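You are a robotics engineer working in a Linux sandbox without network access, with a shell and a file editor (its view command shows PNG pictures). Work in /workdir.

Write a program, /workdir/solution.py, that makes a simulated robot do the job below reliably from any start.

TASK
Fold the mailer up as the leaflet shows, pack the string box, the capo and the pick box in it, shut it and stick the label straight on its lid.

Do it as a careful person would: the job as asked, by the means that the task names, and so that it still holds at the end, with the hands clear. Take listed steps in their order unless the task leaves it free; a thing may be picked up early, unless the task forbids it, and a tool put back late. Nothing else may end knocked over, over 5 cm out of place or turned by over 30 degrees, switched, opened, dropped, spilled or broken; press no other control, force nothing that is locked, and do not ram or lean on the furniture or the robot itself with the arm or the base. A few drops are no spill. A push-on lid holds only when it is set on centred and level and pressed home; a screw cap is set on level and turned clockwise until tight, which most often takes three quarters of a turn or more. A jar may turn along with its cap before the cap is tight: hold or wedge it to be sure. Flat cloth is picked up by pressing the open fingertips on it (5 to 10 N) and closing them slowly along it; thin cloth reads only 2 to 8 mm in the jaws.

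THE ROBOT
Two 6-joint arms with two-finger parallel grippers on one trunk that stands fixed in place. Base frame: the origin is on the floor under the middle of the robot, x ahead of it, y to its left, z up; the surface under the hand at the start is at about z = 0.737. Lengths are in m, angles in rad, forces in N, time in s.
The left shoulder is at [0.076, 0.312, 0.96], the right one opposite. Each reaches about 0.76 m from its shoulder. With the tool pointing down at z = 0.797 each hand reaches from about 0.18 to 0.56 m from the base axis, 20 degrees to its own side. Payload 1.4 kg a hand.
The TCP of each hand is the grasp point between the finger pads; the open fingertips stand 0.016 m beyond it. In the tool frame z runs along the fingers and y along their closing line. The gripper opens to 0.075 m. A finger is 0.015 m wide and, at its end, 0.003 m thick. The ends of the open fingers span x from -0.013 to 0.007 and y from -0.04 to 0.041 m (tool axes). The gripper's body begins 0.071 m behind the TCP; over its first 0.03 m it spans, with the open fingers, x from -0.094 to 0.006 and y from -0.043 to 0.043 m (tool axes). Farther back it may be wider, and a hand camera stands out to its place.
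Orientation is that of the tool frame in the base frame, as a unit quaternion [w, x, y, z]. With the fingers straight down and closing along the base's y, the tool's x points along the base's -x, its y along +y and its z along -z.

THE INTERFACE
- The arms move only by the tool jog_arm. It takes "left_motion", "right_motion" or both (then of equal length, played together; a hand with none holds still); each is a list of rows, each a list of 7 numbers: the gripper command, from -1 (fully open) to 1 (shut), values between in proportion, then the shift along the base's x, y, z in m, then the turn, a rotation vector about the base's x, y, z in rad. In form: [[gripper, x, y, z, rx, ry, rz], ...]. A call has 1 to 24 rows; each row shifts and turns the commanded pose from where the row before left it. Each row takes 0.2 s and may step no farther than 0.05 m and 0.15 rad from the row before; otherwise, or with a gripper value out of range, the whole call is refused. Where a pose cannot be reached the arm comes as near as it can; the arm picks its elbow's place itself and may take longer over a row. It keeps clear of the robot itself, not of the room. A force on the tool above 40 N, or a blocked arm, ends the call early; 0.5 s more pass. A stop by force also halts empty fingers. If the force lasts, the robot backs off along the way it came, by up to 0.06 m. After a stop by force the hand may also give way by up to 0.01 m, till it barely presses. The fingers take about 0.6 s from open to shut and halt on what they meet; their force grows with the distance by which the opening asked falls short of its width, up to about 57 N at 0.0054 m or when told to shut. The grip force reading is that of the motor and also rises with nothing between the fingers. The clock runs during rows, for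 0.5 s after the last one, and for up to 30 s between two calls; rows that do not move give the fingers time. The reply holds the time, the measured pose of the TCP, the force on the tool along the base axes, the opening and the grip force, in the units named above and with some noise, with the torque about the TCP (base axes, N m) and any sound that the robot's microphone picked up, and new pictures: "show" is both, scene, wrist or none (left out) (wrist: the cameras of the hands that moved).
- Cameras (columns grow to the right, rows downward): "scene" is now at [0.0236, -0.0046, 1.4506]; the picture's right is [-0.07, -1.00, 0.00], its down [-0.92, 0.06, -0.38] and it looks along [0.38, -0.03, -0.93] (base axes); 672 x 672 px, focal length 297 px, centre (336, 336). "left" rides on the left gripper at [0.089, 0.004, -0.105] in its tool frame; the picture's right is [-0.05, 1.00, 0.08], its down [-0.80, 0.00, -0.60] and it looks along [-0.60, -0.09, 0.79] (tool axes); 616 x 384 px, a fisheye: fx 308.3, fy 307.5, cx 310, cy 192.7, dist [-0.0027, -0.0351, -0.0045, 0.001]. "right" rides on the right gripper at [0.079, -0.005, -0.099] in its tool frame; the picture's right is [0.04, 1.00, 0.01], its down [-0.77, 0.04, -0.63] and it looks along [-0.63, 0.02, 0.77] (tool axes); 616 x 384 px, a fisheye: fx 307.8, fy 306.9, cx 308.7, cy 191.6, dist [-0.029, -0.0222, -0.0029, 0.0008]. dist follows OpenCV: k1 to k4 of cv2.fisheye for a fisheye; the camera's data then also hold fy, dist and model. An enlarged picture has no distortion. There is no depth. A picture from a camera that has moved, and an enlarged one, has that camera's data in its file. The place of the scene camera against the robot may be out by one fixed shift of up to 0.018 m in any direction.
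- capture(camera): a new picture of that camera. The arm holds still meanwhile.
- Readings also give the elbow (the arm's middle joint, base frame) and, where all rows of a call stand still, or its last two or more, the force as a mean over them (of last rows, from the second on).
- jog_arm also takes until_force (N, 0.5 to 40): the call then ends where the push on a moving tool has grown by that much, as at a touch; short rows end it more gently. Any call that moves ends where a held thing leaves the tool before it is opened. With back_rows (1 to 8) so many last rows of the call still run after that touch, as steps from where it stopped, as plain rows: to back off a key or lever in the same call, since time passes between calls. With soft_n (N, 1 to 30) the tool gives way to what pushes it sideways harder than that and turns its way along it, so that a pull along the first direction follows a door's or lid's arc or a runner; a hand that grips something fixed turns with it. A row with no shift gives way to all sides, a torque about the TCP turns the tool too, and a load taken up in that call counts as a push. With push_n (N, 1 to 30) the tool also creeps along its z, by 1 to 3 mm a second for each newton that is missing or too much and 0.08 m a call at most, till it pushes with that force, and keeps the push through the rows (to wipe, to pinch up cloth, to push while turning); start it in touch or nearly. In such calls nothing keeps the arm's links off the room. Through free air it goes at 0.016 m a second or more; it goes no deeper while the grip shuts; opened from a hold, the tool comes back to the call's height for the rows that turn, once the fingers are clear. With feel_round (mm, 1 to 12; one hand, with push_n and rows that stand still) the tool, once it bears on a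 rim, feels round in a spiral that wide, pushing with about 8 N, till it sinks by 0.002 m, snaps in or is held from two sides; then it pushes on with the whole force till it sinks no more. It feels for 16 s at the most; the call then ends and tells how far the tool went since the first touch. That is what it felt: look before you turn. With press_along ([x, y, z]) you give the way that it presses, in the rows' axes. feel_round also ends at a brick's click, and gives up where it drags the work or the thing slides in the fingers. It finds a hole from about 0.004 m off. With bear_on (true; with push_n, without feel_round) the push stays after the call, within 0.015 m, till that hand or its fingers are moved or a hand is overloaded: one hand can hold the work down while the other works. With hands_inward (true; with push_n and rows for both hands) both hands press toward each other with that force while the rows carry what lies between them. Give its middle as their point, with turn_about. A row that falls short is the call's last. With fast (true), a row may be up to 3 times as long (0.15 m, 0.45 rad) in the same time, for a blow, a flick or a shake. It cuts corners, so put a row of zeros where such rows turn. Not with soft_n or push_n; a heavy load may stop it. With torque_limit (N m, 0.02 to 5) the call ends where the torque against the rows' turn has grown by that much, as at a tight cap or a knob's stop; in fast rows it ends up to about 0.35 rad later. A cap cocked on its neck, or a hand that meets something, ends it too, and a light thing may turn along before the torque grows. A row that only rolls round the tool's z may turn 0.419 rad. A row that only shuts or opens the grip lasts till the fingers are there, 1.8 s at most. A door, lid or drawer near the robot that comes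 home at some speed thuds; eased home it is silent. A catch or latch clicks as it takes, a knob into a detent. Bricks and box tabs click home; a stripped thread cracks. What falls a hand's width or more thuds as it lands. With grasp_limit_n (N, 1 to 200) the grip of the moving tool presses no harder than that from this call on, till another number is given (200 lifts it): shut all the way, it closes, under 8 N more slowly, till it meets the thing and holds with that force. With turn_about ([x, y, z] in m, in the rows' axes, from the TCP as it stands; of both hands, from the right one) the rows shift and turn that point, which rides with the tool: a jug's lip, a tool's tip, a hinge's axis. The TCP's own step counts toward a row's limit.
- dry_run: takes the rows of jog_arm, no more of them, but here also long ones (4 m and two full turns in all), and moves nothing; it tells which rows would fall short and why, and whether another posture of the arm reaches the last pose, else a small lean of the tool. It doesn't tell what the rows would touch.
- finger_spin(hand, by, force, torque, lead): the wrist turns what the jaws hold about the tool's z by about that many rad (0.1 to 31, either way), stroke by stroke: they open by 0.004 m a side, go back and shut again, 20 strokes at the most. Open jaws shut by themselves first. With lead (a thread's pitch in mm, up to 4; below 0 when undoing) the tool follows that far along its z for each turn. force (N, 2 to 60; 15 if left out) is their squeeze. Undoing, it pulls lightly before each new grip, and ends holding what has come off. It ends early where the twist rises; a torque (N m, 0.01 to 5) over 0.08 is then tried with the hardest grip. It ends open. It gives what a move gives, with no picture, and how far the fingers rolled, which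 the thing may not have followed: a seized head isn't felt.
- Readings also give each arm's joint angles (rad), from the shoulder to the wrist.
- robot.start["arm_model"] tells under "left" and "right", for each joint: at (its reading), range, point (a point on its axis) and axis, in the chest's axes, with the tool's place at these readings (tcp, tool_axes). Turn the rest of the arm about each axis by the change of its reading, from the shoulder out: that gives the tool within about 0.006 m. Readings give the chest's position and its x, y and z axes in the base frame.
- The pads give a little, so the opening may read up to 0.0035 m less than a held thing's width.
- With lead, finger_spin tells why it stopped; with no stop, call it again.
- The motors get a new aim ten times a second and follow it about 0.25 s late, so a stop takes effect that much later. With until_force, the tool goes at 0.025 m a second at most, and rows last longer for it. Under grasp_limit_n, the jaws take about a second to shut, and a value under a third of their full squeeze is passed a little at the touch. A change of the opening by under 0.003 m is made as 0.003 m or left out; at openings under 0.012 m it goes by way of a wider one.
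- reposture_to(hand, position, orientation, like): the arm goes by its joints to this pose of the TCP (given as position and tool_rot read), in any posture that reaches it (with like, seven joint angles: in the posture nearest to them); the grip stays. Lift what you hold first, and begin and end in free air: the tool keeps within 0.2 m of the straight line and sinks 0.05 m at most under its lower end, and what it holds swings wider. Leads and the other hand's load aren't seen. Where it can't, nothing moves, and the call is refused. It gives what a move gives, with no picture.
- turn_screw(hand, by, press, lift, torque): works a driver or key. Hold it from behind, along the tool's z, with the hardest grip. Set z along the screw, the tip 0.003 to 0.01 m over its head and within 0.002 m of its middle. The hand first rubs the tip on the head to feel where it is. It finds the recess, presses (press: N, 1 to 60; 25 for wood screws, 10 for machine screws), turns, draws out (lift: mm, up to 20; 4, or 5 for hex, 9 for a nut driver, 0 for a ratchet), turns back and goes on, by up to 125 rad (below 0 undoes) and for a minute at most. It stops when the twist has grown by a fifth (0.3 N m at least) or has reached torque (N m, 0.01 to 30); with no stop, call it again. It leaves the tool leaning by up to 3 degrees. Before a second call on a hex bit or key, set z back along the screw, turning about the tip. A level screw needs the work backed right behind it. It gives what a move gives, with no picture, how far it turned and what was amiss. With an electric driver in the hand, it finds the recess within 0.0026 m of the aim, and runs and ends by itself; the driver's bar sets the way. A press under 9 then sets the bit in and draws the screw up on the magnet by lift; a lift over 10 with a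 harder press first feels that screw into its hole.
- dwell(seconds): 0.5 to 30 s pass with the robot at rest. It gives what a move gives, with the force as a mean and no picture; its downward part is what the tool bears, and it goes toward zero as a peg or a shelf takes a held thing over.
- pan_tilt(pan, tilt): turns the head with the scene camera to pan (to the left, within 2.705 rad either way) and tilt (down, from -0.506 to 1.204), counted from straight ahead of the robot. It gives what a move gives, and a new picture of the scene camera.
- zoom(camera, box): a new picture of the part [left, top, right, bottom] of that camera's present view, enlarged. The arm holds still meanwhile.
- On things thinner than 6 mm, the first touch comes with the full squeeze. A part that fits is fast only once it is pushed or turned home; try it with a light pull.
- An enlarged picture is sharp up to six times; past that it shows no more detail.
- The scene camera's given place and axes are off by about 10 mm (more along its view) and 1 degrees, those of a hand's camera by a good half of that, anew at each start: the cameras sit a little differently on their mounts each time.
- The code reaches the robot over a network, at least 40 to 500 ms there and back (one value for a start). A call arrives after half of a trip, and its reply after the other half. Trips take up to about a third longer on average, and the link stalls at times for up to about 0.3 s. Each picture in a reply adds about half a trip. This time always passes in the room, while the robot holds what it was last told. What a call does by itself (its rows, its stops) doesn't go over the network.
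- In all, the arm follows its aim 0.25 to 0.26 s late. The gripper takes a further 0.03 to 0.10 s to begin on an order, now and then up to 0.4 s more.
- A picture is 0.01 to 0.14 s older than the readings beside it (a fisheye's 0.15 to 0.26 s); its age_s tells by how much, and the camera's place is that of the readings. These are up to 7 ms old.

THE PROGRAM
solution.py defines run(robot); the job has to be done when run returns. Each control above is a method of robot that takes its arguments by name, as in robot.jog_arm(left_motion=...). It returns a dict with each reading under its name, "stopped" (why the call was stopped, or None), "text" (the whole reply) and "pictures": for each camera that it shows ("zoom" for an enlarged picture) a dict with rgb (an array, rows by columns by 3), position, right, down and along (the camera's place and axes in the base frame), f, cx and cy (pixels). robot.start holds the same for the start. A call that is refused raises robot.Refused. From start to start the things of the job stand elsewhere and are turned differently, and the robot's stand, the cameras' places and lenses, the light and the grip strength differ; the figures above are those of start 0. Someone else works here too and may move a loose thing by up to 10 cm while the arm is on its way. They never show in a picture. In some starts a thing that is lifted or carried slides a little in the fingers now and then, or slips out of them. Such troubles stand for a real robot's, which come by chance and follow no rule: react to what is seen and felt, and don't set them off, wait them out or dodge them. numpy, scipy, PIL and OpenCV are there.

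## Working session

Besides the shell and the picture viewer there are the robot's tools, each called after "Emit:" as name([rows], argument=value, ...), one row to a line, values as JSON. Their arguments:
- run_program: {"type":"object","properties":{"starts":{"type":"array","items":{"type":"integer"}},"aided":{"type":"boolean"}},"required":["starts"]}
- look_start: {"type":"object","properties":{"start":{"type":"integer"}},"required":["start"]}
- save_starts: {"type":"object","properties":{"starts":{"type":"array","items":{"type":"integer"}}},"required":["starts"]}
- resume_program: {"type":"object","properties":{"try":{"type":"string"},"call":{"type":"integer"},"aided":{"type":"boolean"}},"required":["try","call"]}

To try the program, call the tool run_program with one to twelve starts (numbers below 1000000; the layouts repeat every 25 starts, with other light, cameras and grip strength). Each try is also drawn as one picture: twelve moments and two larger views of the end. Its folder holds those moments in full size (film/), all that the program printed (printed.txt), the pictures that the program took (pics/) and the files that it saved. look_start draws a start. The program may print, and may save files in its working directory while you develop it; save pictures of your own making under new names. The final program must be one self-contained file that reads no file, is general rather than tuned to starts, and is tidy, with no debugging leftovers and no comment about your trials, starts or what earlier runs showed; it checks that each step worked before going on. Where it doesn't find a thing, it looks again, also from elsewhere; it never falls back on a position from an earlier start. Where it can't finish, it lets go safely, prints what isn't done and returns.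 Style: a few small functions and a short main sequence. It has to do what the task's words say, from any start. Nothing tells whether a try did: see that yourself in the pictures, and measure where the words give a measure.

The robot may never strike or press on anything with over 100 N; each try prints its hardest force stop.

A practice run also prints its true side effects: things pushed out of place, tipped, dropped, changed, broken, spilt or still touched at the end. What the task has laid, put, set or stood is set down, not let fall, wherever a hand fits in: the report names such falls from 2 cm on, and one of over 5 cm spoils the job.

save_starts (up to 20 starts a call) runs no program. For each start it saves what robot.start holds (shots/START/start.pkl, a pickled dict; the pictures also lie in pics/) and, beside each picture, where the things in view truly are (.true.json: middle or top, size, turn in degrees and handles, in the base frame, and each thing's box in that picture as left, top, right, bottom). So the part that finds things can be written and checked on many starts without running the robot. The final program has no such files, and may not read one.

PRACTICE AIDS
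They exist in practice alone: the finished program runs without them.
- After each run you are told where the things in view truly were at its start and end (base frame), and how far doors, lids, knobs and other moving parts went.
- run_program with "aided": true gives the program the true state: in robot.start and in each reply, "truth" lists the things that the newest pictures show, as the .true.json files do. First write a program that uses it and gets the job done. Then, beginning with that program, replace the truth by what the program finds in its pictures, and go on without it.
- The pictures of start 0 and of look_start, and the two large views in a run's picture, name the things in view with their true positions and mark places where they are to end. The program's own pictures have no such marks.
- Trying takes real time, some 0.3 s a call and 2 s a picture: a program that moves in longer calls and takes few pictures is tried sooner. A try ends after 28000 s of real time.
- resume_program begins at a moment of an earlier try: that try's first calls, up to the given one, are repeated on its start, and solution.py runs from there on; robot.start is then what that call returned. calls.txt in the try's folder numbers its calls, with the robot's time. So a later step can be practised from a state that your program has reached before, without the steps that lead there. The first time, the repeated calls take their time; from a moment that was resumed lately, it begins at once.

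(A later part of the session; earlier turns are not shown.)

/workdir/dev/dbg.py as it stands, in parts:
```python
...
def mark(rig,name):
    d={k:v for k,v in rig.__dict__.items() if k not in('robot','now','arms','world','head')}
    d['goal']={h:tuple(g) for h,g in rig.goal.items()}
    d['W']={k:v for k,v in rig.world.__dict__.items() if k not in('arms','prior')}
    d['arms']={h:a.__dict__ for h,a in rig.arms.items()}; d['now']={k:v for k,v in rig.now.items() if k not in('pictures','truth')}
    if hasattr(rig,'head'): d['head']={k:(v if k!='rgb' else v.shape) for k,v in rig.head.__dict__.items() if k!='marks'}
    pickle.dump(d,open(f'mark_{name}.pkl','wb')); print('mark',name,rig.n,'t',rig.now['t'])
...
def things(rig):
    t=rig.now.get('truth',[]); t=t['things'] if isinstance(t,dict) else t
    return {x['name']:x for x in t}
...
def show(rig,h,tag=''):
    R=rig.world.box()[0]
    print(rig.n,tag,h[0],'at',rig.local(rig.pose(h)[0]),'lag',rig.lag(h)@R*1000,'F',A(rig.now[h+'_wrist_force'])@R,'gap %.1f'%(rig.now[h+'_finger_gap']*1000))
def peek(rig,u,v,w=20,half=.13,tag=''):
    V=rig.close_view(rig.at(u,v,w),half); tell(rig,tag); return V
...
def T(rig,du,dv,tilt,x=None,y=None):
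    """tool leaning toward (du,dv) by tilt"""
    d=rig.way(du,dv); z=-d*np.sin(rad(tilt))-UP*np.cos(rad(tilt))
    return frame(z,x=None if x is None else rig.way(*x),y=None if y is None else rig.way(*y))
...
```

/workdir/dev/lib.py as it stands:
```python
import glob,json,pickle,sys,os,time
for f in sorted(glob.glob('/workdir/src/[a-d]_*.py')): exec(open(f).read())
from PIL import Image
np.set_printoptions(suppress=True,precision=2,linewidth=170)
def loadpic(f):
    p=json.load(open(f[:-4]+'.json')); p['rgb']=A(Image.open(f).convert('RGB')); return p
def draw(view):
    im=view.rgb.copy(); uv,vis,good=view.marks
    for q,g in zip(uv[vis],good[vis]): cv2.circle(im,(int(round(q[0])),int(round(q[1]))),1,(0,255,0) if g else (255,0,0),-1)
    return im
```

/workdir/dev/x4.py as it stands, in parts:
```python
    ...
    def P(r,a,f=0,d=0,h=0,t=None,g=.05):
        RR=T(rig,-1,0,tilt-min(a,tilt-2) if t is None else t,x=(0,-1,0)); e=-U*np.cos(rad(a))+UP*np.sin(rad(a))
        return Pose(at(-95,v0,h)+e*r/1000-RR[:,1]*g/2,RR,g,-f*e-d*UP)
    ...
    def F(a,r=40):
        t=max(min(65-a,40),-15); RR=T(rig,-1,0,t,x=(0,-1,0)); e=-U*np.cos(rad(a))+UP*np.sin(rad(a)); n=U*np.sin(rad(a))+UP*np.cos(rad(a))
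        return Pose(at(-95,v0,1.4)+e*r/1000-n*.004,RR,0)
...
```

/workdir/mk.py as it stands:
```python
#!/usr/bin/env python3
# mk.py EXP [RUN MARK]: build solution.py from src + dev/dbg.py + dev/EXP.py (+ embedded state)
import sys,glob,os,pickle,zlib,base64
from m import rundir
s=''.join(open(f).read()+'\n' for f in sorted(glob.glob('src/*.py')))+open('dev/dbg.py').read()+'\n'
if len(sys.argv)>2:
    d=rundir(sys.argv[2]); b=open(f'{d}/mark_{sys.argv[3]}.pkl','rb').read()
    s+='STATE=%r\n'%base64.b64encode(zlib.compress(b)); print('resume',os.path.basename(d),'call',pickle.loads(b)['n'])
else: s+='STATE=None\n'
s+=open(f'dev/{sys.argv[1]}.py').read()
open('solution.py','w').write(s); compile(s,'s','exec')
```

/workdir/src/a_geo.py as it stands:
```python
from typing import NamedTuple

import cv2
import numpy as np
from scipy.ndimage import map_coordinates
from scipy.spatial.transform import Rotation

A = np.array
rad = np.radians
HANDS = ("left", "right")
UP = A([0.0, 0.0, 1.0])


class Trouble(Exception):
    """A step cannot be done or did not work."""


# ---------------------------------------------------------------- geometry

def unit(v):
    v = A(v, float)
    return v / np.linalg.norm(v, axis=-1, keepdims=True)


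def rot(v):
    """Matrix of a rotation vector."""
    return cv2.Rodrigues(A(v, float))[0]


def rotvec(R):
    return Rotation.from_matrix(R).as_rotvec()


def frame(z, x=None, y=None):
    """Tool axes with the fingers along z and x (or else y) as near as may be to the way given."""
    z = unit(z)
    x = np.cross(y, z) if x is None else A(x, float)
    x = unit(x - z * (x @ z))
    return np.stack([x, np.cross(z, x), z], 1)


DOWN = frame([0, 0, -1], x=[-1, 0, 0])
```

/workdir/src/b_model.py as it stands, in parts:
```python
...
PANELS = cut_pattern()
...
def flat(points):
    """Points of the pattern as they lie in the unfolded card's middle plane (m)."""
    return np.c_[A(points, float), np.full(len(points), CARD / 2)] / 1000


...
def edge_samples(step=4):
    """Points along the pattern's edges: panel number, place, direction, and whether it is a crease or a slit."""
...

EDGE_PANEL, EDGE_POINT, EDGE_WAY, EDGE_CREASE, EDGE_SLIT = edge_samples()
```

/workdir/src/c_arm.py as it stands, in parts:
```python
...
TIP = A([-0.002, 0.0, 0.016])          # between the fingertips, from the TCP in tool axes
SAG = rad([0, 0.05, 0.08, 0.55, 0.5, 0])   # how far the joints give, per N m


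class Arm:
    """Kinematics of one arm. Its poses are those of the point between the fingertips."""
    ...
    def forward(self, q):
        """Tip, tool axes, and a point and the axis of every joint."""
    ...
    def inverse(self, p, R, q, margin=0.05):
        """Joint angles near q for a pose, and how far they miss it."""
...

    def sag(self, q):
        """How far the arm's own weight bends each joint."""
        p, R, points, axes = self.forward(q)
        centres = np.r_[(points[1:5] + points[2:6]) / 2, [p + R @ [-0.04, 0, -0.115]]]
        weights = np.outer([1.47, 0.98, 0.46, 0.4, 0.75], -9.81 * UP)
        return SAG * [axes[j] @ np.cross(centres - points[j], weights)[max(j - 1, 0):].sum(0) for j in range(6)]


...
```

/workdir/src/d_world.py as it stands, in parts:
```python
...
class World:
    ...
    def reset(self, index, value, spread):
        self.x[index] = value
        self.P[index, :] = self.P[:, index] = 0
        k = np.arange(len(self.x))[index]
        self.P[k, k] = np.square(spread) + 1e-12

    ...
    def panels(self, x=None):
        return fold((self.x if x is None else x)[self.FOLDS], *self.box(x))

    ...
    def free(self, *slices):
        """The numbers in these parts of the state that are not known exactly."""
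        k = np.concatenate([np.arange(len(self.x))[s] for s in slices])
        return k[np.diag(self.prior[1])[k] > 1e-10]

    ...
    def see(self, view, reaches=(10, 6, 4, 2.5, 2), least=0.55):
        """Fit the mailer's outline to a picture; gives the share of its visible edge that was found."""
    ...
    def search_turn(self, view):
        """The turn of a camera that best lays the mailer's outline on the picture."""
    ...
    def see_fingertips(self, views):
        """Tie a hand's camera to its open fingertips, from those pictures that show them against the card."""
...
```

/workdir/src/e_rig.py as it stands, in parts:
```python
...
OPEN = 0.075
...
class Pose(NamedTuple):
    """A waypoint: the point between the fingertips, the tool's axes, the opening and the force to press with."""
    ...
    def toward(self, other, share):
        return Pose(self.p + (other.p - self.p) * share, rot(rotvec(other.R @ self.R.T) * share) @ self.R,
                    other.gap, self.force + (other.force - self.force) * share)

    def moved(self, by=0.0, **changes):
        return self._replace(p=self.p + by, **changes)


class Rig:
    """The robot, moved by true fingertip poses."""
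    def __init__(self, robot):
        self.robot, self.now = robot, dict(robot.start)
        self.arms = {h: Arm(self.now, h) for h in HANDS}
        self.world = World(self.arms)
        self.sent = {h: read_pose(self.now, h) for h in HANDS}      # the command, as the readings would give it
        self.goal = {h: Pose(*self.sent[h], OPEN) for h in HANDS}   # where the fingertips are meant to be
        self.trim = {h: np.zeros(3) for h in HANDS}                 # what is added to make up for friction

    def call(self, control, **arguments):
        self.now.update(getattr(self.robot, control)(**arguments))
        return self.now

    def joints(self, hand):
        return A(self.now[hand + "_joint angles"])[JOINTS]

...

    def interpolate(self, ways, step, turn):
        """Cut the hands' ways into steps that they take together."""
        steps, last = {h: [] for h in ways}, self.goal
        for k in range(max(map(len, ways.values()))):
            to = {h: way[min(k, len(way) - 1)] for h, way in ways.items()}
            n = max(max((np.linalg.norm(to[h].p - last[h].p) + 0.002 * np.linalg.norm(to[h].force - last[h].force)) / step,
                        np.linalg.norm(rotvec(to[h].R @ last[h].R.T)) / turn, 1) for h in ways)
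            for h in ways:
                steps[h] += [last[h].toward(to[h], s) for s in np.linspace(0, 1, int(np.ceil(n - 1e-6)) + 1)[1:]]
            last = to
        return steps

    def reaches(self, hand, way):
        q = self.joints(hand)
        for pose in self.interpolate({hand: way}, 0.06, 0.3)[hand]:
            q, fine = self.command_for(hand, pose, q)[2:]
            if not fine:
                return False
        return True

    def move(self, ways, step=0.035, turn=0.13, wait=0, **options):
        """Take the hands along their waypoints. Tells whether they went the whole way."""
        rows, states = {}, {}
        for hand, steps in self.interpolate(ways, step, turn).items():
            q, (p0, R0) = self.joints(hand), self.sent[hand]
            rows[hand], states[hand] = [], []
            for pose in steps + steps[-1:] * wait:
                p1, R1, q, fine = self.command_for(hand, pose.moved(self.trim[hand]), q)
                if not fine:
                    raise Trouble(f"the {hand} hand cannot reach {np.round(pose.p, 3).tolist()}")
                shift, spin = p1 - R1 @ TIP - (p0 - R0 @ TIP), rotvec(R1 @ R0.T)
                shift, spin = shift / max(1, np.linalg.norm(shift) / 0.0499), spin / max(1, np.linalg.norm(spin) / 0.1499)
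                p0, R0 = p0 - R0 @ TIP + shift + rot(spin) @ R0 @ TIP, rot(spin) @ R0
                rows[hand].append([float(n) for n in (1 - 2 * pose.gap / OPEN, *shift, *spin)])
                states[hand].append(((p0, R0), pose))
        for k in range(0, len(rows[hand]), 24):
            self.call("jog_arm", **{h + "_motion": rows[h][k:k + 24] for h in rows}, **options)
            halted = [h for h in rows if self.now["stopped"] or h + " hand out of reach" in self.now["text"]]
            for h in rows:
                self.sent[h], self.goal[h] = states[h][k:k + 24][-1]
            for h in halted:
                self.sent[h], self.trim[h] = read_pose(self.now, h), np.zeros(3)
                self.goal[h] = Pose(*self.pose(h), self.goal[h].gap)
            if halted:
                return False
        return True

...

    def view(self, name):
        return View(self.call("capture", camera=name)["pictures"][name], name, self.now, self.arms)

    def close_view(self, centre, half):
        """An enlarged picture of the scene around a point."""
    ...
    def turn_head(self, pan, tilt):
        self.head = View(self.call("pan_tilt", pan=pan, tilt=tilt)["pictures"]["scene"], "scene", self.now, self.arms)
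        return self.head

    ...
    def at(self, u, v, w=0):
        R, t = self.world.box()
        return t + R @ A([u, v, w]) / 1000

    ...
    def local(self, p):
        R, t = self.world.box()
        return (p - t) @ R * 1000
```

View /tmp/a.png

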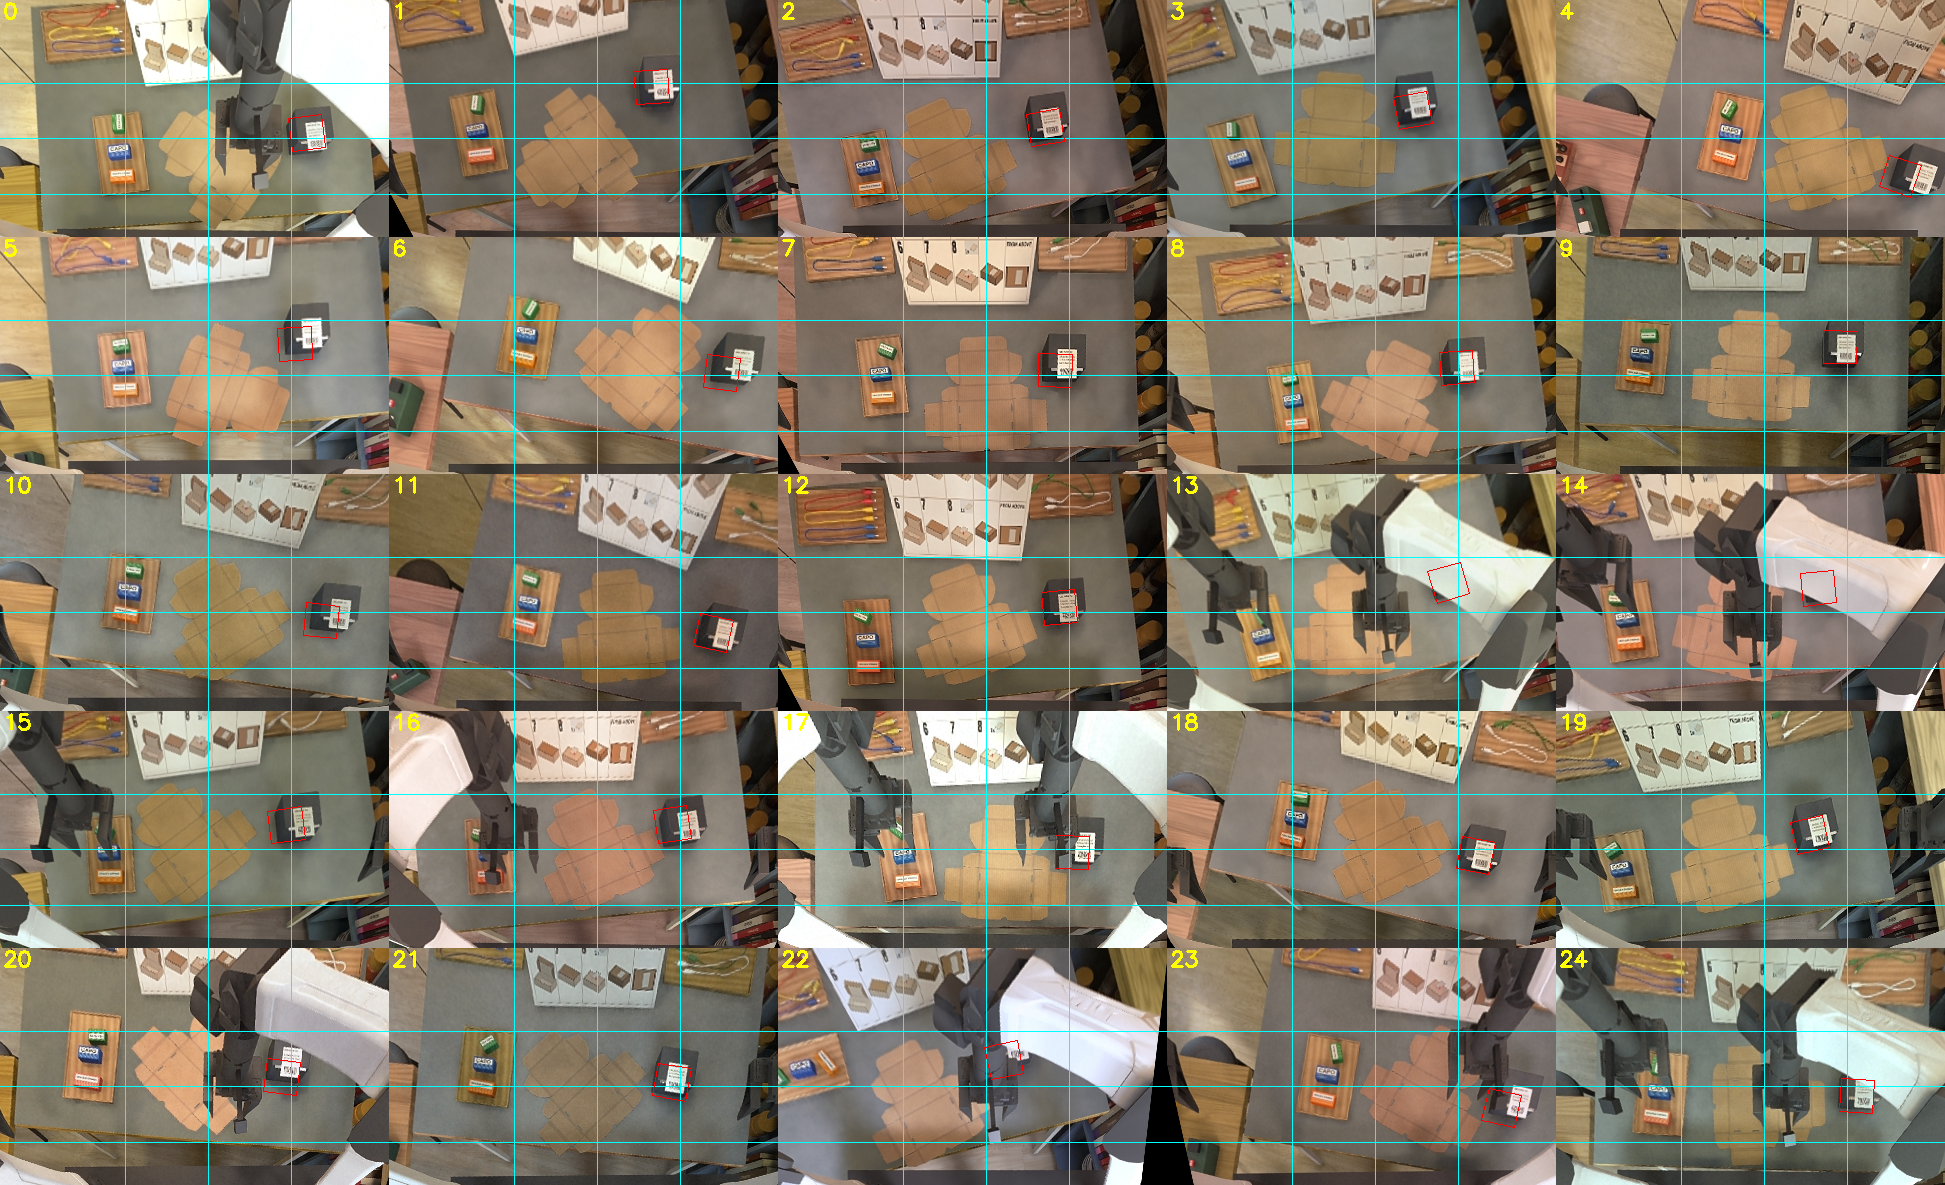

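```bash
cd /workdir && python3 - <<'E'
s=open('dev/x4.py').read()
s=s[:s.index("    def F(a")]+'''    def F(a,r=38):
        t=max(min(65-a,40),0); RR=T(rig,-1,0,t,x=(0,-1,0)); e=-U*np.cos(rad(a))+UP*np.sin(rad(a)); n=U*np.sin(rad(a))+UP*np.cos(rad(a))
        return Pose(at(-95,v0,1.4)+e*r/1000-n*.004,RR,0)
    rig.move({L:[P(56,0,t=40,g=0,h=3),P(45,0,t=40,g=0,h=3)]},step=.01); last=10
    def dwell(t):
        while t>0: rig.call('dwell',seconds=min(t,30)); t-=30
    for a,t in((100,0),(100,0),(100,5),(100,20),(100,60)):
        rig.move({L:[F(b) for b in np.linspace(last,a,5)]},step=.02); dwell(t); show(rig,L,a); peek(rig,-100,80,20,.08,f'held {t}')
        last=20
        rig.move({L:[F(b) for b in np.linspace(a,last,5)]},step=.02); peek(rig,-100,80,20,.08,'free')
    for t in(5,20,60): dwell(t); peek(rig,-100,80,20,.08,f'free {t}')
'''
open('dev/x4.py','w').write(s)
E
./mk.py x4 012 cal;  python3 dev/mock.py 7 | tail -1
```

```text
resume 012_start7 call 37
mock calls 40 t 39.89999999999999
```

Emit:
resume_program(try="012_start7", call=37, aided=true)

```text
start 7: the program ran to its end; ended at 284 s after 41 calls; force stops 0; side effects: pa mailer back is still touched; picture: runs/020_start7/film.png
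truly, at the start (base frame, m): mailer middle [0.344, 0.01, 0.736], turned -88.0 degrees; string box middle [0.407, 0.363, 0.751], turned -87.0 degrees; mailer inside top [0.348, 0.011, 0.738], turned -88.0 degrees; capo middle [0.49, 0.372, 0.751], turned -84.0 degrees; pick box middle [0.57, 0.35, 0.749], turned -112.0 degrees; label middle [0.482, -0.247, 0.81], turned -91.0 degrees; mailer front wall middle [0.255, 0.008, 0.736], turned to 0.0 degrees (shut 90.0, open 0.0); mailer right front ear middle [0.26, -0.114, 0.736], turned to -0.0 degrees (shut 90.0, open 0.0); mailer right outer wall middle [0.348, -0.115, 0.736], turned to 0.0 degrees (shut 90.0, open 0.0); mailer right wall top middle [0.349, -0.146, 0.736], turned to 0.0 degrees (shut 90.0, open 0.0); mailer left front ear middle [0.253, 0.13, 0.736], turned to -0.0 degrees (shut 90.0, open 0.0); mailer back wall middle [0.433, 0.013, 0.736], turned to -0.0 degrees (shut 90.0, open 0.0); mailer right inner wall middle [0.35, -0.177, 0.736], turned to 0.0 degrees (shut 90.0, open 0.0); mailer left outer wall middle [0.34, 0.136, 0.736], turned to 0.0 degrees (shut 90.0, open 0.0); mailer right back ear middle [0.436, -0.109, 0.736], turned to 0.0 degrees (shut 90.0, open 0.0); black player clock key middle [0.213, 0.826, 0.782], slid to -0.0 (shut 0.0, open 0.003)
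truly, at the end (base frame, m): mailer middle [0.344, 0.01, 0.736], turned -88.0 degrees; string box middle [0.407, 0.363, 0.751], turned -87.0 degrees; mailer inside top [0.348, 0.01, 0.738], turned -88.0 degrees; capo middle [0.49, 0.372, 0.751], turned -84.0 degrees; pick box middle [0.57, 0.35, 0.749], turned -112.0 degrees; label middle [0.482, -0.247, 0.81], turned -91.0 degrees; mailer left back ear middle [0.428, 0.123, 0.759], turned to 55.6 degrees (shut 90.0, open 0.0); mailer back wall middle [0.433, 0.013, 0.736], turned to -0.0 degrees (shut 90.0, open 0.0); mailer right back ear middle [0.436, -0.11, 0.736], turned to 0.0 degrees (shut 90.0, open 0.0); mailer left outer wall middle [0.34, 0.136, 0.736], turned to -0.0 degrees (shut 90.0, open 0.0); mailer left wall top middle [0.339, 0.166, 0.736], turned to -0.0 degrees (shut 90.0, open 0.0); mailer left inner wall middle [0.338, 0.197, 0.736], turned to -0.0 degrees (shut 90.0, open 0.0); mailer right outer wall middle [0.348, -0.116, 0.736], turned to 0.0 degrees (shut 90.0, open 0.0); mailer left lid wing middle [0.519, 0.122, 0.736], turned to 0.0 degrees (shut 90.0, open 0.0); mailer right lid wing middle [0.526, -0.092, 0.736], turned to 0.0 degrees (shut 90.0, open 0.0); mailer lid middle [0.521, 0.015, 0.736], turned to 0.0 degrees (shut 90.0, open 0.0)
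truly, parts that move: mailer front wall turns from 90 (shut) to 0 (open) degrees: 0 at the start, 0 to 0 on the way, 0 at the end; mailer right front ear turns from 90 (shut) to 0 (open) degrees: -0 at the start, -0 to -0 on the way, -0 at the end; mailer right outer wall turns from 90 (shut) to 0 (open) degrees: 0 at the start, 0 to 0 on the way, 0 at the end; mailer right wall top turns from 90 (shut) to 0 (open) degrees: 0 at the start, 0 to 0 on the way, -0 at the end; mailer left front ear turns from 90 (shut) to 0 (open) degrees: -0 at the start, -0 to -0 on the way, -0 at the end; mailer back wall turns from 90 (shut) to 0 (open) degrees: -0 at the start, -0 to -0 on the way, -0 at the end; mailer right inner wall turns from 90 (shut) to 0 (open) degrees: 0 at the start, 0 to 0 on the way, 0 at the end; mailer left outer wall turns from 90 (shut) to 0 (open) degrees: 0 at the start, 0 to 0 on the way, -0 at the end
39  r at [51.3 80.3  0.4] lag [ 17.1 -15.5 -28.3] F [0.8 1.3 9. ] gap 0.0
    44 held box [344  10 736] yaw -88 tilt 0 bearL=29
    46 free box [344  10 736] yaw -88 tilt 0 bearL=10
48 100 l at [-100.5   80.6   44.5] lag [ 9.6  0.6 -6.7] F [0.1 0.2 0.8] gap 0.0
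    49 held 0 box [344  10 736] yaw -88 tilt 0 bearL=90
    51 free box [344  10 736] yaw -88 tilt 0 bearL=44
52 100 l at [-95.   80.9  37.3] lag [4.1 0.3 0.4] F [-1.9 -2.9 -0.3] gap 0.0
    53 held 0 box [344  10 736] yaw -88 tilt 0 bearL=95
    55 free box [344  10 736] yaw -88 tilt 0 bearL=48
57 100 l at [-93.9  81.6  37.6] lag [ 3.  -0.4  0.1] F [-0.3 -0.8  0.2] gap 0.0
    58 held 5 box [344  10 736] yaw -88 tilt 0 bearL=96
    60 free box [344  10 736] yaw -88 tilt 0 bearL=55
62 100 l at [-94.4  81.5  37.1] lag [ 3.5 -0.3  0.5] F [-1.  -0.8 -1.4] gap 0.0
    63 held 20 box [344  10 736] yaw -88 tilt 0 bearL=96
    65 free box [344  10 736] yaw -88 tilt 0 bearL=56
68 100 l at [-93.8  80.   38.4] lag [ 2.8  1.2 -0.8] F [-1.  -0.6 -1. ] gap 0.0
    69 held 60 box [344  10 736] yaw -88 tilt 0 bearL=96
    71 free box [344  10 736] yaw -88 tilt 0 bearL=56
    73 free 5 box [344  10 736] yaw -88 tilt 0 bearL=56
    75 free 20 box [344  10 736] yaw -88 tilt 0 bearL=56
    78 free 60 box [344  10 736] yaw -88 tilt 0 bearL=56
```

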